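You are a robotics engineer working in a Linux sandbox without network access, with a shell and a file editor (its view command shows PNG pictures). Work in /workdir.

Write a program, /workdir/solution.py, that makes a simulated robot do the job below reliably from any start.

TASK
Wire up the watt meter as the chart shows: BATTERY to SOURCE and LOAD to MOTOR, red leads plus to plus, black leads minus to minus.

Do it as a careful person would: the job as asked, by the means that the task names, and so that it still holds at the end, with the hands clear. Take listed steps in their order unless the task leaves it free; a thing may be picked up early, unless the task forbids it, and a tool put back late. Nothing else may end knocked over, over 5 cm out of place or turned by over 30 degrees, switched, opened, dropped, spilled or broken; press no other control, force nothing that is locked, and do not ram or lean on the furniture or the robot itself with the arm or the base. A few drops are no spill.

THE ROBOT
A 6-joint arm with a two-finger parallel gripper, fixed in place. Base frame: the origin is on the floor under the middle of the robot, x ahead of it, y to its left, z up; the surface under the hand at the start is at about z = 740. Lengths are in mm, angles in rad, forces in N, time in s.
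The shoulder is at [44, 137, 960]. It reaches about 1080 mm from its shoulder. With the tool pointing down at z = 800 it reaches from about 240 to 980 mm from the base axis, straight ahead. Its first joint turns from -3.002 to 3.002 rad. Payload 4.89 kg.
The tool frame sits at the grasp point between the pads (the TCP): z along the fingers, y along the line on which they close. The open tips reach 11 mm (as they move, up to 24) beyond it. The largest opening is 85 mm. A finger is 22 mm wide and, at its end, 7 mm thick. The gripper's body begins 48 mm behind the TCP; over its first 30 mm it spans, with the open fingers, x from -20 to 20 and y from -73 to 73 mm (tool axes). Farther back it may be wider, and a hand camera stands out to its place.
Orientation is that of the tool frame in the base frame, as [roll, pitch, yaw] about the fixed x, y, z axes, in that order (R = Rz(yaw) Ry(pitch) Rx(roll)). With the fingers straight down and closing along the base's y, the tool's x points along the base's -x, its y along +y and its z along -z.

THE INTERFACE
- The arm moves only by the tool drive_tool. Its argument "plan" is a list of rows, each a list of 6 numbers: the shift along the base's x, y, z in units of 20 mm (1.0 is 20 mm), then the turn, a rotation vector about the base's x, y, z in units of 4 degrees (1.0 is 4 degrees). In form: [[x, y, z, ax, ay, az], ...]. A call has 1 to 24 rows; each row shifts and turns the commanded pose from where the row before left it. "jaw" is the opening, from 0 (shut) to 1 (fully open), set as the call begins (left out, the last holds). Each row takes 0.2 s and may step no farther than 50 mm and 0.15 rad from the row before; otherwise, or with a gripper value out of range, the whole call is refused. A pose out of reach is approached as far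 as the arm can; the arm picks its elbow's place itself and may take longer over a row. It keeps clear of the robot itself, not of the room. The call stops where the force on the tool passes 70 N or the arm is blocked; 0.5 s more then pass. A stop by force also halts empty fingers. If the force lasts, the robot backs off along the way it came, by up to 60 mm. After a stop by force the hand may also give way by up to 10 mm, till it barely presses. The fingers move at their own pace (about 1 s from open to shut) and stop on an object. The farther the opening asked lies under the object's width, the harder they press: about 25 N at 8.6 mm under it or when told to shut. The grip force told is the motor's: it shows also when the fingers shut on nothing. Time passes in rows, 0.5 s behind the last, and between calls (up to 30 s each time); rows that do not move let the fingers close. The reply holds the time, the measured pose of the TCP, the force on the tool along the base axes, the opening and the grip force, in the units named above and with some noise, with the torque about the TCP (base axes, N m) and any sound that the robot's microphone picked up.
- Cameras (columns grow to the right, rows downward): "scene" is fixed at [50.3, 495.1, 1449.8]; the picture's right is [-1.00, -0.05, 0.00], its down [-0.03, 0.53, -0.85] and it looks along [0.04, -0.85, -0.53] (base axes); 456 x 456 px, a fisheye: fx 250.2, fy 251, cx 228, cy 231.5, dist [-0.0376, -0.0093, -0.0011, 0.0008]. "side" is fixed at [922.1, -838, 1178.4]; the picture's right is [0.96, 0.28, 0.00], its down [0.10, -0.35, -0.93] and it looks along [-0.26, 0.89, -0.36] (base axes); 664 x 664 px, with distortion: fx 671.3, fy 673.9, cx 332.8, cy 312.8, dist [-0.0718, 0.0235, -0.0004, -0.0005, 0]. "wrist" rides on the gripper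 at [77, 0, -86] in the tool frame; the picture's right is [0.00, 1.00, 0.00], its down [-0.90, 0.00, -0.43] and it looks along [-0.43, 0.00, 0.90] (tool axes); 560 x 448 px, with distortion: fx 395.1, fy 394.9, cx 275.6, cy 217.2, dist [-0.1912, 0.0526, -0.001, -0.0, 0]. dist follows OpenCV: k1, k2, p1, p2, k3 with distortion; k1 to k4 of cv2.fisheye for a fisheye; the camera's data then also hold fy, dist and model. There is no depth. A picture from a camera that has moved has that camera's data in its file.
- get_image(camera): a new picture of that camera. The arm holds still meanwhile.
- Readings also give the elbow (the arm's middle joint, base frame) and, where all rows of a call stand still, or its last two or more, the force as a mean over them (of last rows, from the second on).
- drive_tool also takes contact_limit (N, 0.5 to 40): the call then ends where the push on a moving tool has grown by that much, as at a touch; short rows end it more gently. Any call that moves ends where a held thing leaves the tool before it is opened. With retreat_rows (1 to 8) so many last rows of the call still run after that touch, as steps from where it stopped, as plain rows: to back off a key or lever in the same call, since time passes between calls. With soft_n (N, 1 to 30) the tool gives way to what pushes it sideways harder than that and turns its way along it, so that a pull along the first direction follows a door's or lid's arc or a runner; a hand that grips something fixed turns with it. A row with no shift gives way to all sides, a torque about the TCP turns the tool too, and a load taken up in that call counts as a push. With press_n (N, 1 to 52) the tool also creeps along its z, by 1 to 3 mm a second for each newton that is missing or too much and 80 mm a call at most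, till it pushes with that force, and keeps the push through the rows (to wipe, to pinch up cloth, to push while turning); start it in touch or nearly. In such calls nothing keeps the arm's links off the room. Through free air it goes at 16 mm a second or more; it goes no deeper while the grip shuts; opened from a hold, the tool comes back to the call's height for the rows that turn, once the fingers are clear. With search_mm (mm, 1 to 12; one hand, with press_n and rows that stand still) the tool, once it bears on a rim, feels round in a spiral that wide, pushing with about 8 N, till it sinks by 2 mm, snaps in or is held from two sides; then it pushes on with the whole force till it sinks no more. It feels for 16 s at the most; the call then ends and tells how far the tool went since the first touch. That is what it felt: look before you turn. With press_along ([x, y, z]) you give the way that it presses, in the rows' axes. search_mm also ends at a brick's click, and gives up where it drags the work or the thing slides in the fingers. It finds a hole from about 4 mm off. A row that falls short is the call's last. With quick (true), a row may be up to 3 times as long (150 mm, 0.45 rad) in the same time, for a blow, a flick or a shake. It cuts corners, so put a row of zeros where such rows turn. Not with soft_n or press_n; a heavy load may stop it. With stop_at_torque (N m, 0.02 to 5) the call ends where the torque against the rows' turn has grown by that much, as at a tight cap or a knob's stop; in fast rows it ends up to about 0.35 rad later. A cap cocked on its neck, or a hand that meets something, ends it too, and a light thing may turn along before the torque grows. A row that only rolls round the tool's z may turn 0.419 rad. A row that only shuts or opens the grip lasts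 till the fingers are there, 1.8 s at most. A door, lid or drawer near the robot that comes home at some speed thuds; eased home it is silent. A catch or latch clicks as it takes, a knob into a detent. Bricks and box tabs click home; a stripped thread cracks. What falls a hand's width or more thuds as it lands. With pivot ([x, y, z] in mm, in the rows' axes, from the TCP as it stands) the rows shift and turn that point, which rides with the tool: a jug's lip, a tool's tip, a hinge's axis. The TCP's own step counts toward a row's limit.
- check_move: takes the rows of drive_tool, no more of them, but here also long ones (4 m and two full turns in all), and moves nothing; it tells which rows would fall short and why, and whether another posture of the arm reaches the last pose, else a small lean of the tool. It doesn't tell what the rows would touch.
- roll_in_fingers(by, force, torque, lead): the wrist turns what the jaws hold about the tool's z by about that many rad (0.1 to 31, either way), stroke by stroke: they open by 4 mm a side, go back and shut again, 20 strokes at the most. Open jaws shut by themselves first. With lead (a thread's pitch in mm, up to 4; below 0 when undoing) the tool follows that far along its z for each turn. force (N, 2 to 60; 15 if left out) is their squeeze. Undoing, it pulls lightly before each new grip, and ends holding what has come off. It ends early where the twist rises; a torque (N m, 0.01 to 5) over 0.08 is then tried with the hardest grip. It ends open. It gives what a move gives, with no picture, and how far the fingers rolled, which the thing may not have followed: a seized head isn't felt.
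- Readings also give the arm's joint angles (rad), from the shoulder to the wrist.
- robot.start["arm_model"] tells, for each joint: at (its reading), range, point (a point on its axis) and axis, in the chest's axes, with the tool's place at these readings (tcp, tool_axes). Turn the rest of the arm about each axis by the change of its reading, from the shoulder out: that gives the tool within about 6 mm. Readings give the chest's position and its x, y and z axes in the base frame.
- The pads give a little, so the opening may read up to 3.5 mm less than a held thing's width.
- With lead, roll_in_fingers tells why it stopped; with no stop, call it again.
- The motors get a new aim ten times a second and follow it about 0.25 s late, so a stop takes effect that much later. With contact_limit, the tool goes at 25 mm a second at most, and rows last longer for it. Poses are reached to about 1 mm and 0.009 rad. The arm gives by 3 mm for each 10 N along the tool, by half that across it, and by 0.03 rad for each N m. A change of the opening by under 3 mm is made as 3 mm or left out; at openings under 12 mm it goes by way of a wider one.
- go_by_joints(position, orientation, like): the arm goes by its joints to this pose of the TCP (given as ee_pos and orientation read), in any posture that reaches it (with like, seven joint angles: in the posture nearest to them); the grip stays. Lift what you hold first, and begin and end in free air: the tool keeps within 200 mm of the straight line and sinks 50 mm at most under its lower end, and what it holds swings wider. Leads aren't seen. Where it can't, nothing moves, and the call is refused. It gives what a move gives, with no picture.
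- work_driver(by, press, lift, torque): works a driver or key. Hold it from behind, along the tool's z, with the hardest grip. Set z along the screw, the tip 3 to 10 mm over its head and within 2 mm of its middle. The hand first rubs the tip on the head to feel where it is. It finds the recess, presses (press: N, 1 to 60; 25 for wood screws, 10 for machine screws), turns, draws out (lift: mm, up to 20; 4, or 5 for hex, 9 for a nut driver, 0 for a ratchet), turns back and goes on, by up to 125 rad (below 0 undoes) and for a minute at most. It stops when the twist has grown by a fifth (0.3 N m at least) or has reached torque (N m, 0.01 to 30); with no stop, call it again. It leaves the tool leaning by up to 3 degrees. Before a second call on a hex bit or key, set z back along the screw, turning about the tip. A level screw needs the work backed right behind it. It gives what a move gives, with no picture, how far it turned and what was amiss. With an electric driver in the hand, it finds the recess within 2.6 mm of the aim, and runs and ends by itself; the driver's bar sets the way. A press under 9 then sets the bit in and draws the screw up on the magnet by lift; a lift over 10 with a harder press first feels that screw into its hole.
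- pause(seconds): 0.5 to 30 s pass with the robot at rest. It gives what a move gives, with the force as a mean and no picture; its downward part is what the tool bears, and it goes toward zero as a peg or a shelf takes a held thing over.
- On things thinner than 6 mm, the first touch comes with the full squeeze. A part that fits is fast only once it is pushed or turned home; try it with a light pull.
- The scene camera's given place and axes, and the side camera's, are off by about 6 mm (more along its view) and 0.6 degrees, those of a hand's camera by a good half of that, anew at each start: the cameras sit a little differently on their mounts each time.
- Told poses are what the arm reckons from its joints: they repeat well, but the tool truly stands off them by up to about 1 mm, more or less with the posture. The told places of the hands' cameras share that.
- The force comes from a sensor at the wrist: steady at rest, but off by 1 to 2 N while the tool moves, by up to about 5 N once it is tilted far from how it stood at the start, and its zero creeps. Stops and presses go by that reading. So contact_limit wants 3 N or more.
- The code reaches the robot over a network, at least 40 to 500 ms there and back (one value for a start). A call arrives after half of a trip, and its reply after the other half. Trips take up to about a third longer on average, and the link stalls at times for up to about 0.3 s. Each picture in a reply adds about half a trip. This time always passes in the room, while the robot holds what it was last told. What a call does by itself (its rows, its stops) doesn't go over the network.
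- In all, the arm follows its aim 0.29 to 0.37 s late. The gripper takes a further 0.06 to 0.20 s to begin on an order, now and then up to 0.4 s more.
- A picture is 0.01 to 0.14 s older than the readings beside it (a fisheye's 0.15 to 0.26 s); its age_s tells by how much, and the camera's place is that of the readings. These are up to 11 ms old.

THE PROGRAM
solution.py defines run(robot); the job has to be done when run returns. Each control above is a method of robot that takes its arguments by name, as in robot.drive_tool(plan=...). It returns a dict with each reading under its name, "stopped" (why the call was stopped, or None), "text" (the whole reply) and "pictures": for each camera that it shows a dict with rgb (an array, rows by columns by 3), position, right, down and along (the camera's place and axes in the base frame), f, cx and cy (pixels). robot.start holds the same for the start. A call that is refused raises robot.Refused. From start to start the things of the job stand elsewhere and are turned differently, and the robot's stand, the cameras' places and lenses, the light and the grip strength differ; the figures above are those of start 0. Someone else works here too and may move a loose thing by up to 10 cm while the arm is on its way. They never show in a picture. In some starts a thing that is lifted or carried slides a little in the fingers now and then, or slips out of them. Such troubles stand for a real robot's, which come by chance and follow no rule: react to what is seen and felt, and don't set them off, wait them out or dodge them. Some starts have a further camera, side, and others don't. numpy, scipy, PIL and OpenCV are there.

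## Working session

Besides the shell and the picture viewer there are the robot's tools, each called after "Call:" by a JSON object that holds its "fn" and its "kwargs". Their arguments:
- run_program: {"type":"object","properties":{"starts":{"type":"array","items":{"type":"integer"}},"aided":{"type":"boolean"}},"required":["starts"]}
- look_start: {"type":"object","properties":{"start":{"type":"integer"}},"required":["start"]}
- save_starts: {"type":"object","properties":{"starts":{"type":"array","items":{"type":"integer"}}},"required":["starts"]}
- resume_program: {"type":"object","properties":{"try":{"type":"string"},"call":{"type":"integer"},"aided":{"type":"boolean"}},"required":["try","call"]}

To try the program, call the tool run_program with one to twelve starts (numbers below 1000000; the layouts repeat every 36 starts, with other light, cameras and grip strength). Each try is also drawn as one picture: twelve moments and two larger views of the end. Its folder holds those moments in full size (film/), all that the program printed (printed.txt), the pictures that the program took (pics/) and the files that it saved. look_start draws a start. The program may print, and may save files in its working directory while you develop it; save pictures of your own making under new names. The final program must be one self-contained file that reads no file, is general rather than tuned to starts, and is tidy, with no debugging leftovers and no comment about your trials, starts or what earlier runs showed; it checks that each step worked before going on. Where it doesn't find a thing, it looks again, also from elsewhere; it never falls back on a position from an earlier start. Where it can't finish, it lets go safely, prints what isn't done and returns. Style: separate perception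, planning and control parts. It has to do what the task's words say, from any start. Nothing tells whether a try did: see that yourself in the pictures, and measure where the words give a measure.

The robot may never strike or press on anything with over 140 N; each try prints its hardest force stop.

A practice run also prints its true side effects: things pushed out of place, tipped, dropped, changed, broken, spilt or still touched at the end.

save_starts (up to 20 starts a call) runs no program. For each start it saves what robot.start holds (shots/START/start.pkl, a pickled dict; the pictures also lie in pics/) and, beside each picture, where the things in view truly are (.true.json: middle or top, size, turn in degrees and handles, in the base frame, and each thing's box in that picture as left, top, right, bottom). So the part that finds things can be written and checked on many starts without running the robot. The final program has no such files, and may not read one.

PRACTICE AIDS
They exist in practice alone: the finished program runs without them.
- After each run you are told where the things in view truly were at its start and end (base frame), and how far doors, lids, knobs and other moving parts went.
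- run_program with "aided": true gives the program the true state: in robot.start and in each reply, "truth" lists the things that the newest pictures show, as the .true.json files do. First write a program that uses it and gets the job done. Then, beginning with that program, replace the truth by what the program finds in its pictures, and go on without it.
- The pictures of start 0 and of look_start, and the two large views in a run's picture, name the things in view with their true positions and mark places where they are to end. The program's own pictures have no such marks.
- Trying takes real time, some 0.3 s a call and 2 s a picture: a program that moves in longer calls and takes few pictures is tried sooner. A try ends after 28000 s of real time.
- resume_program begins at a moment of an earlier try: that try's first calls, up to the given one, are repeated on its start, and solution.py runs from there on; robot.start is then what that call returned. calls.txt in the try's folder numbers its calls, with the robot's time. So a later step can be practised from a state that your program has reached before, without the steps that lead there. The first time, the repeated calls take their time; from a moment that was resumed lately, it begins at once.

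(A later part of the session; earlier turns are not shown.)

Call:
{"fn": "run_program", "kwargs": {"starts": [2040,2041,2042,2043,2044,2045,2046,2047,2048,2049,2050,2051]}}

```text
start 2040: the program ran to its end; ended at 496 s after 289 calls; force stops 0; side effects: none; picture: runs/034_start2040/film.png
truly, at the start (base frame, mm): red test lead middle [406.0, 336.0, 743.0]; red banana plug middle [356.0, 406.0, 746.0], turned 14.0 degrees; red banana plug middle [416.0, 421.0, 746.0], turned 14.0 degrees; black test lead middle [583.0, 323.0, 743.0]; black banana plug middle [557.0, 405.0, 746.0], turned -3.0 degrees; black banana plug middle [618.0, 401.0, 746.0], turned -3.0 degrees; red test lead middle [706.0, 347.0, 743.0]; red banana plug middle [670.0, 426.0, 746.0], turned 3.0 degrees; red banana plug middle [732.0, 429.0, 746.0], turned 3.0 degrees; black test lead middle [734.0, 274.0, 744.0]; black banana plug middle [723.0, 360.0, 746.0], turned -13.0 degrees; black banana plug middle [783.0, 345.0, 746.0], turned -14.0 degrees; copper stator middle [175.0, 440.0, 751.0], turned 0.0 degrees; wiring chart middle [559.0, 647.0, 873.0], turned 0.0 degrees; leaflet middle [40.0, 639.0, 873.0], turned 0.0 degrees; large motor bell middle [170.0, 320.0, 756.0], turned 0.0 degrees
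truly, at the end (base frame, mm): red test lead middle [434.0, 389.0, 767.0]; red banana plug middle [366.0, 462.0, 778.0], turned 0.0 degrees; red banana plug middle [498.0, 462.0, 778.0], turned 0.0 degrees; black test lead middle [468.0, 388.0, 768.0]; black banana plug middle [404.0, 462.0, 778.0], turned 0.0 degrees; black banana plug middle [536.0, 462.0, 778.0], turned 0.0 degrees; red test lead middle [649.0, 391.0, 762.0]; red banana plug middle [584.0, 462.0, 778.0], turned 0.0 degrees; red banana plug middle [716.0, 462.0, 778.0], turned 0.0 degrees; black test lead middle [686.0, 388.0, 767.0]; black banana plug middle [622.0, 462.0, 778.0], turned 0.0 degrees; black banana plug middle [754.0, 462.0, 778.0], turned 0.0 degrees; large motor bell middle [170.0, 320.0, 756.0], turned 0.0 degrees; copper stator middle [175.0, 440.0, 751.0], turned 0.0 degrees; wiring chart middle [559.0, 647.0, 873.0], turned 0.0 degrees; brass nut middle [80.0, 290.0, 747.0], turned 0.0 degrees
LOAD +: done
MOTOR +: done
SOURCE +: done
BATTERY +: done
BATTERY -: done
SOURCE -: done
dragging a black plug clear: done
LOAD -: done
MOTOR -: done
All four leads are plugged in as the chart shows.

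start 2041: the program ran to its end; ended at 512 s after 277 calls; force stops 0; side effects: none; picture: runs/034_start2041/film.png
truly, at the start (base frame, mm): red test lead middle [576.0, 39.0, 743.0]; red banana plug middle [645.0, 91.0, 746.0], turned -75.0 degrees; red banana plug middle [662.0, 31.0, 746.0], turned -75.0 degrees; black test lead middle [686.0, -40.0, 743.0]; black banana plug middle [727.0, 36.0, 746.0], turned -49.0 degrees; black banana plug middle [768.0, -10.0, 746.0], turned -49.0 degrees; red test lead middle [787.0, -89.0, 743.0]; red banana plug middle [830.0, -14.0, 746.0], turned -52.0 degrees; red banana plug middle [869.0, -63.0, 746.0], turned -52.0 degrees; black test lead middle [795.0, -268.0, 743.0]; black banana plug middle [828.0, -188.0, 746.0], turned -43.0 degrees; black banana plug middle [873.0, -231.0, 746.0], turned -43.0 degrees
truly, at the end (base frame, mm): red test lead middle [723.0, 39.0, 768.0]; red banana plug middle [727.0, 139.0, 778.0], turned -45.0 degrees; red banana plug middle [820.0, 45.0, 778.0], turned -45.0 degrees; black test lead middle [747.0, 14.0, 767.0]; black banana plug middle [754.0, 112.0, 778.0], turned -45.0 degrees; black banana plug middle [847.0, 18.0, 778.0], turned -45.0 degrees; red test lead middle [877.0, -115.0, 768.0]; red banana plug middle [881.0, -16.0, 778.0], turned -45.0 degrees; red banana plug middle [974.0, -109.0, 778.0], turned -45.0 degrees; black test lead middle [901.0, -140.0, 769.0]; black banana plug middle [908.0, -42.0, 778.0], turned -45.0 degrees; black banana plug middle [1001.0, -136.0, 778.0], turned -45.0 degrees; large motor bell middle [488.0, 177.0, 756.0], turned -45.0 degrees; copper stator middle [576.0, 258.0, 751.0], turned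 -45.0 degrees; wiring chart middle [993.0, 130.0, 873.0], turned -45.0 degrees; brass nut middle [403.0, 219.0, 747.0], turned -45.0 degrees
MOTOR +: done
LOAD +: done
BATTERY -: done
SOURCE -: done
SOURCE +: done
BATTERY +: done
LOAD -: done
MOTOR -: done
All four leads are plugged in as the chart shows.

start 2042: the program ran to its end; ended at 516 s after 274 calls; force stops 0; side effects: none; picture: runs/034_start2042/film.png
truly, at the start (base frame, mm): red test lead middle [507.0, -58.0, 743.0]; red banana plug middle [528.0, 26.0, 746.0], turned -36.0 degrees; red banana plug middle [578.0, -11.0, 746.0], turned -36.0 degrees; black test lead middle [648.0, -122.0, 743.0]; black banana plug middle [649.0, -36.0, 746.0], turned -22.0 degrees; black banana plug middle [706.0, -59.0, 746.0], turned -21.0 degrees; red test lead middle [674.0, -193.0, 744.0]; red banana plug middle [728.0, -127.0, 746.0], turned -59.0 degrees; red banana plug middle [757.0, -175.0, 746.0], turned -59.0 degrees; black test lead middle [736.0, -268.0, 743.0]; black banana plug middle [802.0, -212.0, 746.0], turned -71.0 degrees; black banana plug middle [823.0, -270.0, 746.0], turned -71.0 degrees; wiring chart middle [887.0, 95.0, 873.0], turned -45.0 degrees; copper stator middle [470.0, 223.0, 751.0], turned -45.0 degrees; large motor bell middle [382.0, 141.0, 756.0], turned -45.0 degrees
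truly, at the end (base frame, mm): red test lead middle [617.0, 4.0, 768.0]; red banana plug middle [621.0, 103.0, 778.0], turned -45.0 degrees; red banana plug middle [714.0, 10.0, 778.0], turned -45.0 degrees; black test lead middle [641.0, -21.0, 767.0]; black banana plug middle [648.0, 76.0, 778.0], turned -45.0 degrees; black banana plug middle [741.0, -17.0, 778.0], turned -45.0 degrees; red test lead middle [771.0, -150.0, 767.0]; red banana plug middle [775.0, -51.0, 778.0], turned -45.0 degrees; red banana plug middle [868.0, -144.0, 778.0], turned -45.0 degrees; black test lead middle [795.0, -176.0, 768.0]; black banana plug middle [802.0, -78.0, 778.0], turned -45.0 degrees; black banana plug middle [895.0, -171.0, 778.0], turned -45.0 degrees; large motor bell middle [382.0, 141.0, 756.0], turned -45.0 degrees; copper stator middle [470.0, 223.0, 751.0], turned -45.0 degrees; wiring chart middle [887.0, 95.0, 873.0], turned -45.0 degrees; brass nut middle [297.0, 184.0, 747.0], turned -45.0 degrees
BATTERY -: done
SOURCE -: done
SOURCE +: done
BATTERY +: done
MOTOR +: done
LOAD +: done
LOAD -: done
MOTOR -: done
All four leads are plugged in as the chart shows.

start 2043: the program ran to its end; ended at 536 s after 291 calls; force stops 0; side effects: none; picture: runs/034_start2043/film.png
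truly, at the start (base frame, mm): red test lead middle [595.0, -22.0, 743.0]; red banana plug middle [588.0, 64.0, 746.0], turned -17.0 degrees; red banana plug middle [647.0, 46.0, 746.0], turned -17.0 degrees; black test lead middle [702.0, -147.0, 743.0]; black banana plug middle [705.0, -61.0, 746.0], turned -23.0 degrees; black banana plug middle [762.0, -85.0, 746.0], turned -23.0 degrees; red test lead middle [773.0, -212.0, 743.0]; red banana plug middle [801.0, -131.0, 746.0], turned -40.0 degrees; red banana plug middle [848.0, -171.0, 746.0], turned -40.0 degrees; black test lead middle [837.0, -270.0, 743.0]; black banana plug middle [871.0, -191.0, 746.0], turned -44.0 degrees; black banana plug middle [916.0, -234.0, 746.0], turned -44.0 degrees; large motor bell middle [453.0, 141.0, 756.0], turned -45.0 degrees; copper stator middle [541.0, 223.0, 751.0], turned -45.0 degrees; brass nut middle [368.0, 184.0, 747.0], turned -45.0 degrees
truly, at the end (base frame, mm): red test lead middle [688.0, 4.0, 768.0]; red banana plug middle [692.0, 103.0, 778.0], turned -45.0 degrees; red banana plug middle [785.0, 10.0, 778.0], turned -45.0 degrees; black test lead middle [712.0, -21.0, 767.0]; black banana plug middle [718.0, 76.0, 778.0], turned -45.0 degrees; black banana plug middle [812.0, -17.0, 778.0], turned -45.0 degrees; red test lead middle [842.0, -151.0, 768.0]; red banana plug middle [846.0, -51.0, 778.0], turned -45.0 degrees; red banana plug middle [939.0, -144.0, 778.0], turned -45.0 degrees; black test lead middle [866.0, -175.0, 766.0]; black banana plug middle [873.0, -78.0, 778.0], turned -45.0 degrees; black banana plug middle [966.0, -171.0, 778.0], turned -45.0 degrees; large motor bell middle [453.0, 141.0, 756.0], turned -45.0 degrees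; copper stator middle [541.0, 223.0, 751.0], turned -45.0 degrees; wiring chart middle [957.0, 95.0, 873.0], turned -45.0 degrees; brass nut middle [368.0, 184.0, 747.0], turned -45.0 degrees
BATTERY -: done
SOURCE -: done
SOURCE +: done
BATTERY +: done
LOAD -: done
MOTOR -: done
dragging a red plug clear: done
MOTOR +: done
LOAD +: done
All four leads are plugged in as the chart shows.

start 2044: the program ran to its end; ended at 503 s after 280 calls; force stops 0; side effects: none; picture: runs/034_start2044/film.png
truly, at the start (base frame, mm): red test lead middle [719.0, -158.0, 743.0]; red banana plug middle [754.0, -80.0, 746.0], turned -46.0 degrees; red banana plug middle [797.0, -124.0, 746.0], turned -46.0 degrees; black test lead middle [716.0, -251.0, 744.0]; black banana plug middle [736.0, -167.0, 746.0], turned -35.0 degrees; black banana plug middle [787.0, -202.0, 746.0], turned -35.0 degrees; red test lead middle [764.0, -267.0, 743.0]; red banana plug middle [837.0, -221.0, 746.0], turned -80.0 degrees; red banana plug middle [848.0, -282.0, 746.0], turned -80.0 degrees; black test lead middle [847.0, -365.0, 743.0]; black banana plug middle [908.0, -304.0, 746.0], turned -66.0 degrees; black banana plug middle [933.0, -361.0, 746.0], turned -66.0 degrees; large motor bell middle [488.0, 35.0, 756.0], turned -45.0 degrees; brass nut middle [403.0, 78.0, 747.0], turned -45.0 degrees
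truly, at the end (base frame, mm): red test lead middle [724.0, -101.0, 764.0]; red banana plug middle [727.0, -3.0, 778.0], turned -45.0 degrees; red banana plug middle [820.0, -96.0, 778.0], turned -45.0 degrees; black test lead middle [747.0, -127.0, 767.0]; black banana plug middle [754.0, -30.0, 778.0], turned -45.0 degrees; black banana plug middle [847.0, -123.0, 778.0], turned -45.0 degrees; red test lead middle [877.0, -257.0, 769.0]; red banana plug middle [881.0, -157.0, 778.0], turned -45.0 degrees; red banana plug middle [974.0, -250.0, 778.0], turned -45.0 degrees; black test lead middle [901.0, -282.0, 767.0]; black banana plug middle [908.0, -184.0, 778.0], turned -45.0 degrees; black banana plug middle [1001.0, -277.0, 778.0], turned -45.0 degrees; large motor bell middle [488.0, 35.0, 756.0], turned -45.0 degrees; copper stator middle [576.0, 117.0, 751.0], turned -45.0 degrees; wiring chart middle [993.0, -12.0, 873.0], turned -45.0 degrees; brass nut middle [403.0, 78.0, 747.0], turned -45.0 degrees
SOURCE +: done
BATTERY +: done
LOAD -: done
MOTOR -: done
MOTOR +: done
LOAD +: done
BATTERY -: done
SOURCE -: done
All four leads are plugged in as the chart shows.

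start 2045: the program ran to its end; ended at 457 s after 278 calls; force stops 0; side effects: none; picture: runs/034_start2045/film.png
truly, at the start (base frame, mm): red test lead middle [635.0, -65.0, 743.0]; red banana plug middle [626.0, 21.0, 746.0], turned -15.0 degrees; red banana plug middle [686.0, 5.0, 746.0], turned -15.0 degrees; black test lead middle [784.0, -179.0, 744.0]; black banana plug middle [820.0, -101.0, 746.0], turned -46.0 degrees; black banana plug middle [863.0, -145.0, 746.0], turned -46.0 degrees; red test lead middle [801.0, -214.0, 743.0]; red banana plug middle [835.0, -135.0, 746.0], turned -45.0 degrees; red banana plug middle [879.0, -179.0, 746.0], turned -45.0 degrees; black test lead middle [861.0, -335.0, 743.0]; black banana plug middle [889.0, -254.0, 746.0], turned -41.0 degrees; black banana plug middle [937.0, -294.0, 746.0], turned -40.0 degrees; burnt stator middle [339.0, 226.0, 751.0], turned -45.0 degrees; brass nut middle [403.0, 148.0, 747.0], turned -45.0 degrees; large motor bell middle [488.0, 106.0, 756.0], turned -45.0 degrees; leaflet middle [621.0, 423.0, 873.0], turned -45.0 degrees
truly, at the end (base frame, mm): red test lead middle [723.0, -32.0, 768.0]; red banana plug middle [727.0, 68.0, 778.0], turned -45.0 degrees; red banana plug middle [820.0, -25.0, 778.0], turned -45.0 degrees; black test lead middle [747.0, -56.0, 766.0]; black banana plug middle [754.0, 41.0, 778.0], turned -45.0 degrees; black banana plug middle [847.0, -52.0, 778.0], turned -45.0 degrees; red test lead middle [877.0, -186.0, 767.0]; red banana plug middle [881.0, -86.0, 778.0], turned -45.0 degrees; red banana plug middle [974.0, -180.0, 778.0], turned -45.0 degrees; black test lead middle [901.0, -211.0, 768.0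]; black banana plug middle [908.0, -113.0, 778.0], turned -45.0 degrees; black banana plug middle [1001.0, -207.0, 778.0], turned -45.0 degrees; large motor bell middle [488.0, 106.0, 756.0], turned -45.0 degrees; copper stator middle [576.0, 187.0, 751.0], turned -45.0 degrees; wiring chart middle [993.0, 59.0, 873.0], turned -45.0 degrees; brass nut middle [403.0, 148.0, 747.0], turned -45.0 degrees
BATTERY -: done
SOURCE -: done
MOTOR +: done
LOAD +: done
SOURCE +: done
BATTERY +: done
LOAD -: done
MOTOR -: done
All four leads are plugged in as the chart shows.

start 2046: the program ran to its end; ended at 507 s after 279 calls; force stops 0; side effects: none; picture: runs/034_start2046/film.png
truly, at the start (base frame, mm): red test lead middle [661.0, 23.0, 743.0]; red banana plug middle [705.0, 97.0, 746.0], turned -53.0 degrees; red banana plug middle [743.0, 48.0, 746.0], turned -53.0 degrees; black test lead middle [714.0, -84.0, 743.0]; black banana plug middle [747.0, -4.0, 746.0], turned -44.0 degrees; black banana plug middle [792.0, -47.0, 746.0], turned -44.0 degrees; red test lead middle [756.0, -76.0, 744.0]; red banana plug middle [797.0, -1.0, 746.0], turned -50.0 degrees; red banana plug middle [837.0, -47.0, 746.0], turned -50.0 degrees; black test lead middle [895.0, -272.0, 743.0]; black banana plug middle [886.0, -186.0, 746.0], turned -15.0 degrees; black banana plug middle [946.0, -202.0, 746.0], turned -15.0 degrees; burnt stator middle [339.0, 297.0, 751.0], turned -45.0 degrees; brass nut middle [403.0, 219.0, 747.0], turned -45.0 degrees; large motor bell middle [488.0, 177.0, 756.0], turned -45.0 degrees; copper stator middle [576.0, 258.0, 751.0], turned -45.0 degrees
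truly, at the end (base frame, mm): red test lead middle [724.0, 40.0, 764.0]; red banana plug middle [727.0, 139.0, 778.0], turned -45.0 degrees; red banana plug middle [820.0, 45.0, 778.0], turned -45.0 degrees; black test lead middle [749.0, 16.0, 764.0]; black banana plug middle [754.0, 112.0, 778.0], turned -45.0 degrees; black banana plug middle [847.0, 18.0, 778.0], turned -45.0 degrees; red test lead middle [878.0, -115.0, 766.0]; red banana plug middle [881.0, -16.0, 778.0], turned -45.0 degrees; red banana plug middle [974.0, -109.0, 778.0], turned -45.0 degrees; black test lead middle [901.0, -140.0, 768.0]; black banana plug middle [908.0, -43.0, 778.0], turned -45.0 degrees; black banana plug middle [1001.0, -136.0, 778.0], turned -45.0 degrees; wiring chart middle [993.0, 130.0, 873.0], turned -45.0 degrees; wing rib middle [952.0, -334.0, 758.0], turned -45.0 degrees; wing rib middle [980.0, -353.0, 758.0], turned -45.0 degrees; rib holder middle [979.0, -378.0, 746.0], turned -45.0 degrees
MOTOR +: done
LOAD +: done
BATTERY -: done
SOURCE -: done
LOAD -: done
MOTOR -: done
SOURCE +: done
BATTERY +: done
All four leads are plugged in as the chart shows.

start 2047: the program ran to its end; ended at 542 s after 309 calls; force stops 0; side effects: none; picture: runs/034_start2047/film.png
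truly, at the start (base frame, mm): red test lead middle [393.0, 330.0, 743.0]; red banana plug middle [342.0, 400.0, 746.0], turned 15.0 degrees; red banana plug middle [402.0, 415.0, 746.0], turned 15.0 degrees; black test lead middle [502.0, 298.0, 743.0]; black banana plug middle [448.0, 365.0, 746.0], turned 18.0 degrees; black banana plug middle [507.0, 384.0, 746.0], turned 18.0 degrees; red test lead middle [612.0, 294.0, 743.0]; red banana plug middle [566.0, 366.0, 746.0], turned 11.0 degrees; red banana plug middle [626.0, 378.0, 746.0], turned 11.0 degrees; black test lead middle [718.0, 298.0, 743.0]; black banana plug middle [698.0, 382.0, 746.0], turned -7.0 degrees; black banana plug middle [759.0, 374.0, 746.0], turned -7.0 degrees; leaflet middle [40.0, 639.0, 873.0], turned 0.0 degrees; copper stator middle [175.0, 440.0, 751.0], turned 0.0 degrees; wiring chart middle [560.0, 643.0, 873.0], turned 0.0 degrees; large motor bell middle [170.0, 320.0, 756.0], turned 0.0 degrees
truly, at the end (base frame, mm): red test lead middle [434.0, 389.0, 768.0]; red banana plug middle [366.0, 462.0, 778.0], turned 0.0 degrees; red banana plug middle [498.0, 462.0, 778.0], turned 0.0 degrees; black test lead middle [468.0, 388.0, 766.0]; black banana plug middle [404.0, 462.0, 778.0], turned 0.0 degrees; black banana plug middle [536.0, 462.0, 778.0], turned 0.0 degrees; red test lead middle [652.0, 389.0, 769.0]; red banana plug middle [584.0, 462.0, 778.0], turned 0.0 degrees; red banana plug middle [716.0, 462.0, 778.0], turned 0.0 degrees; black test lead middle [686.0, 388.0, 766.0]; black banana plug middle [622.0, 462.0, 778.0], turned 0.0 degrees; black banana plug middle [754.0, 462.0, 778.0], turned 0.0 degrees; wiring chart middle [560.0, 643.0, 873.0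], turned 0.0 degrees; wing rib middle [859.0, 287.0, 758.0], turned 0.0 degrees; wing rib middle [893.0, 293.0, 758.0], turned 0.0 degrees; rib holder middle [910.0, 275.0, 746.0], turned 0.0 degrees
LOAD -: done
MOTOR -: done
BATTERY -: done
SOURCE -: done
dragging a red plug clear: done
MOTOR +: done
LOAD +: done
dragging a red plug clear: done
SOURCE +: done
BATTERY +: done
All four leads are plugged in as the chart shows.

start 2048: the program ran to its end; ended at 535 s after 284 calls; force stops 0; side effects: none; picture: runs/034_start2048/film.png
truly, at the start (base frame, mm): red test lead middle [651.0, -84.0, 743.0]; red banana plug middle [669.0, 0.0, 746.0], turned -33.0 degrees; red banana plug middle [721.0, -34.0, 746.0], turned -33.0 degrees; black test lead middle [709.0, -189.0, 743.0]; black banana plug middle [728.0, -105.0, 746.0], turned -34.0 degrees; black banana plug middle [780.0, -139.0, 746.0], turned -34.0 degrees; red test lead middle [814.0, -230.0, 743.0]; red banana plug middle [831.0, -146.0, 746.0], turned -32.0 degrees; red banana plug middle [883.0, -179.0, 746.0], turned -32.0 degrees; black test lead middle [843.0, -315.0, 743.0]; black banana plug middle [890.0, -243.0, 746.0], turned -54.0 degrees; black banana plug middle [927.0, -293.0, 746.0], turned -54.0 degrees
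truly, at the end (base frame, mm): red test lead middle [723.0, -32.0, 767.0]; red banana plug middle [727.0, 68.0, 778.0], turned -45.0 degrees; red banana plug middle [820.0, -25.0, 778.0], turned -45.0 degrees; black test lead middle [747.0, -57.0, 768.0]; black banana plug middle [754.0, 41.0, 778.0], turned -45.0 degrees; black banana plug middle [847.0, -52.0, 778.0], turned -45.0 degrees; red test lead middle [878.0, -186.0, 767.0]; red banana plug middle [881.0, -86.0, 778.0], turned -45.0 degrees; red banana plug middle [974.0, -180.0, 778.0], turned -45.0 degrees; black test lead middle [901.0, -211.0, 769.0]; black banana plug middle [908.0, -113.0, 778.0], turned -45.0 degrees; black banana plug middle [1001.0, -207.0, 778.0], turned -45.0 degrees; large motor bell middle [488.0, 106.0, 756.0], turned -45.0 degrees; copper stator middle [576.0, 187.0, 751.0], turned -45.0 degrees; wiring chart middle [993.0, 59.0, 873.0], turned -45.0 degrees; brass nut middle [403.0, 148.0, 747.0], turned -45.0 degrees
SOURCE +: done
BATTERY +: done
BATTERY -: done
SOURCE -: done
MOTOR +: done
LOAD +: done
LOAD -: done
MOTOR -: done
All four leads are plugged in as the chart shows.

start 2049: the program ran to its end; ended at 524 s after 291 calls; force stops 0; side effects: none; picture: runs/034_start2049/film.png
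truly, at the start (base frame, mm): red test lead middle [509.0, 227.0, 743.0]; red banana plug middle [493.0, 312.0, 746.0], turned -11.0 degrees; red banana plug middle [554.0, 300.0, 746.0], turned -11.0 degrees; black test lead middle [586.0, 307.0, 747.0]; black banana plug middle [555.0, 385.0, 746.0], turned 4.0 degrees; black banana plug middle [617.0, 389.0, 746.0], turned 4.0 degrees; red test lead middle [617.0, 315.0, 743.0]; red banana plug middle [586.0, 395.0, 746.0], turned 0.0 degrees; red banana plug middle [648.0, 395.0, 746.0], turned 0.0 degrees; black test lead middle [748.0, 320.0, 743.0]; black banana plug middle [708.0, 397.0, 746.0], turned 7.0 degrees; black banana plug middle [769.0, 404.0, 746.0], turned 7.0 degrees; large motor bell middle [170.0, 320.0, 756.0], turned 0.0 degrees
truly, at the end (base frame, mm): red test lead middle [440.0, 391.0, 768.0]; red banana plug middle [366.0, 462.0, 778.0], turned 0.0 degrees; red banana plug middle [498.0, 462.0, 778.0], turned 0.0 degrees; black test lead middle [462.0, 390.0, 767.0]; black banana plug middle [404.0, 462.0, 778.0], turned 0.0 degrees; black banana plug middle [536.0, 462.0, 778.0], turned 0.0 degrees; red test lead middle [652.0, 389.0, 767.0]; red banana plug middle [584.0, 462.0, 778.0], turned 0.0 degrees; red banana plug middle [716.0, 462.0, 778.0], turned 0.0 degrees; black test lead middle [686.0, 388.0, 768.0]; black banana plug middle [622.0, 462.0, 778.0], turned 0.0 degrees; black banana plug middle [754.0, 462.0, 778.0], turned 0.0 degrees; large motor bell middle [170.0, 320.0, 756.0], turned 0.0 degrees; copper stator middle [175.0, 440.0, 751.0], turned 0.0 degrees; wiring chart middle [560.0, 644.0, 873.0], turned 0.0 degrees; brass nut middle [80.0, 290.0,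 747.0], turned 0.0 degrees
BATTERY -: done
SOURCE -: done
MOTOR +: done
LOAD +: done
SOURCE +: done
BATTERY +: done
dragging a black plug clear: done
LOAD -: done
MOTOR -: done
All four leads are plugged in as the chart shows.

start 2050: the program ran to its end; ended at 521 s after 300 calls; force stops 0; side effects: none; picture: runs/034_start2050/film.png
truly, at the start (base frame, mm): red test lead middle [545.0, -57.0, 743.0]; red banana plug middle [543.0, 29.0, 746.0], turned -20.0 degrees; red banana plug middle [601.0, 8.0, 746.0], turned -20.0 degrees; black test lead middle [632.0, -98.0, 743.0]; black banana plug middle [671.0, -21.0, 746.0], turned -48.0 degrees; black banana plug middle [713.0, -67.0, 746.0], turned -48.0 degrees; red test lead middle [664.0, -215.0, 743.0]; red banana plug middle [672.0, -130.0, 746.0], turned -27.0 degrees; red banana plug middle [727.0, -158.0, 746.0], turned -27.0 degrees; black test lead middle [776.0, -229.0, 743.0]; black banana plug middle [826.0, -158.0, 746.0], turned -56.0 degrees; black banana plug middle [860.0, -210.0, 746.0], turned -56.0 degrees; wiring chart middle [887.0, 95.0, 873.0], turned -45.0 degrees; copper stator middle [470.0, 223.0, 751.0], turned -45.0 degrees; large motor bell middle [382.0, 141.0, 756.0], turned -45.0 degrees
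truly, at the end (base frame, mm): red test lead middle [617.0, 3.0, 768.0]; red banana plug middle [621.0, 103.0, 778.0], turned -45.0 degrees; red banana plug middle [714.0, 10.0, 778.0], turned -45.0 degrees; black test lead middle [641.0, -21.0, 766.0]; black banana plug middle [648.0, 76.0, 778.0], turned -45.0 degrees; black banana plug middle [741.0, -17.0, 778.0], turned -45.0 degrees; red test lead middle [771.0, -151.0, 769.0]; red banana plug middle [775.0, -51.0, 778.0], turned -45.0 degrees; red banana plug middle [868.0, -144.0, 778.0], turned -45.0 degrees; black test lead middle [795.0, -175.0, 767.0]; black banana plug middle [802.0, -78.0, 778.0], turned -45.0 degrees; black banana plug middle [895.0, -171.0, 778.0], turned -45.0 degrees; wiring chart middle [887.0, 95.0, 873.0], turned -45.0 degrees; wing rib middle [846.0, -369.0, 758.0], turned -45.0 degrees; wing rib middle [874.0, -389.0, 758.0], turned -45.0 degrees; rib holder middle [873.0, -414.0, 746.0], turned -45.0 degrees
LOAD -: done
MOTOR -: done
BATTERY -: done
SOURCE -: done
MOTOR +: done
LOAD +: done
dragging a red plug clear: done
SOURCE +: done
BATTERY +: done
All four leads are plugged in as the chart shows.

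start 2051: the program ran to its end; ended at 528 s after 307 calls; force stops 0; side effects: none; picture: runs/034_start2051/film.png
truly, at the start (base frame, mm): red test lead middle [598.0, -92.0, 745.0]; red banana plug middle [628.0, -8.0, 746.0], turned -38.0 degrees; red banana plug middle [669.0, -52.0, 746.0], turned -38.0 degrees; black test lead middle [631.0, -150.0, 744.0]; black banana plug middle [695.0, -102.0, 746.0], turned -77.0 degrees; black banana plug middle [721.0, -154.0, 746.0], turned -74.0 degrees; red test lead middle [773.0, -215.0, 743.0]; red banana plug middle [799.0, -133.0, 746.0], turned -39.0 degrees; red banana plug middle [847.0, -172.0, 746.0], turned -39.0 degrees; black test lead middle [858.0, -326.0, 743.0]; black banana plug middle [892.0, -247.0, 746.0], turned -44.0 degrees; black banana plug middle [936.0, -290.0, 746.0], turned -44.0 degrees; large motor bell middle [453.0, 71.0, 756.0], turned -45.0 degrees; copper stator middle [541.0, 152.0, 751.0], turned -45.0 degrees; wiring chart middle [956.0, 26.0, 873.0], turned -46.0 degrees
truly, at the end (base frame, mm): red test lead middle [687.0, -67.0, 769.0]; red banana plug middle [692.0, 33.0, 778.0], turned -45.0 degrees; red banana plug middle [785.0, -61.0, 778.0], turned -45.0 degrees; black test lead middle [712.0, -92.0, 766.0]; black banana plug middle [718.0, 6.0, 778.0], turned -45.0 degrees; black banana plug middle [812.0, -88.0, 778.0], turned -45.0 degrees; red test lead middle [842.0, -221.0, 767.0]; red banana plug middle [846.0, -122.0, 778.0], turned -45.0 degrees; red banana plug middle [939.0, -215.0, 778.0], turned -45.0 degrees; black test lead middle [865.0, -246.0, 768.0]; black banana plug middle [873.0, -149.0, 778.0], turned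 -45.0 degrees; black banana plug middle [966.0, -242.0, 778.0], turned -45.0 degrees; wiring chart middle [956.0, 26.0, 873.0], turned -46.0 degrees; wing rib middle [917.0, -440.0, 758.0], turned -45.0 degrees; wing rib middle [945.0, -459.0, 758.0], turned -45.0 degrees; rib holder middle [944.0, -484.0, 746.0], turned -45.0 degrees
BATTERY -: done
SOURCE -: done
MOTOR +: done
LOAD +: done
dragging a black plug clear: done
LOAD -: done
MOTOR -: done
dragging a red plug clear: done
SOURCE +: done
BATTERY +: done
All four leads are plugged in as the chart shows.
```

View /workdir/runs/034_start2047/film.png

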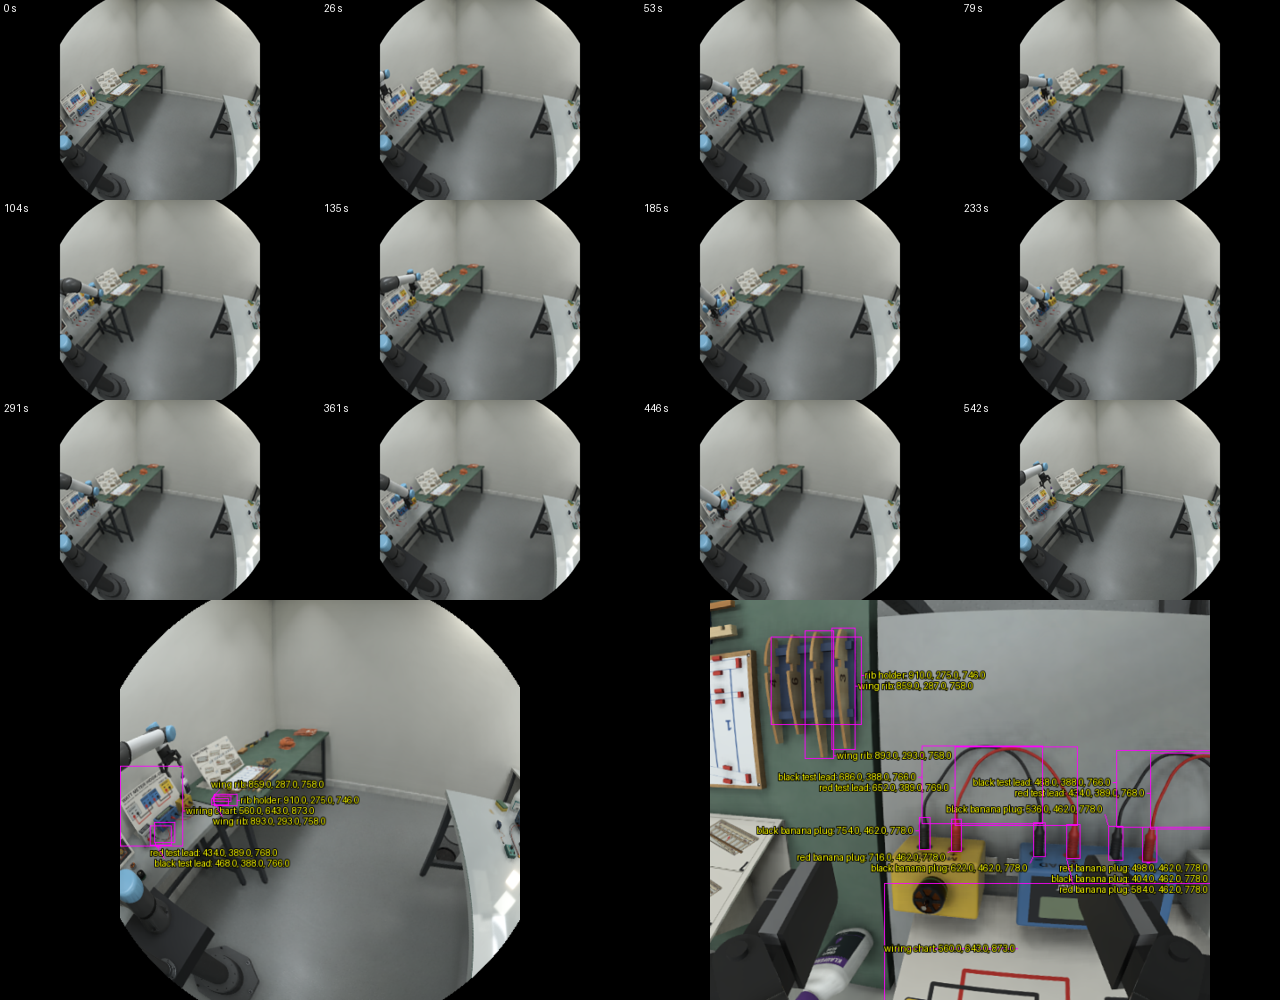

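```bash
cd /workdir && rm -rf src_v6 && cp -r src src_v6 && cp solution.py solution_final_candidate.py && md5sum solution.py
```

```text
b7fe947a0940d362ace6d25d637aea4c  solution.py
```

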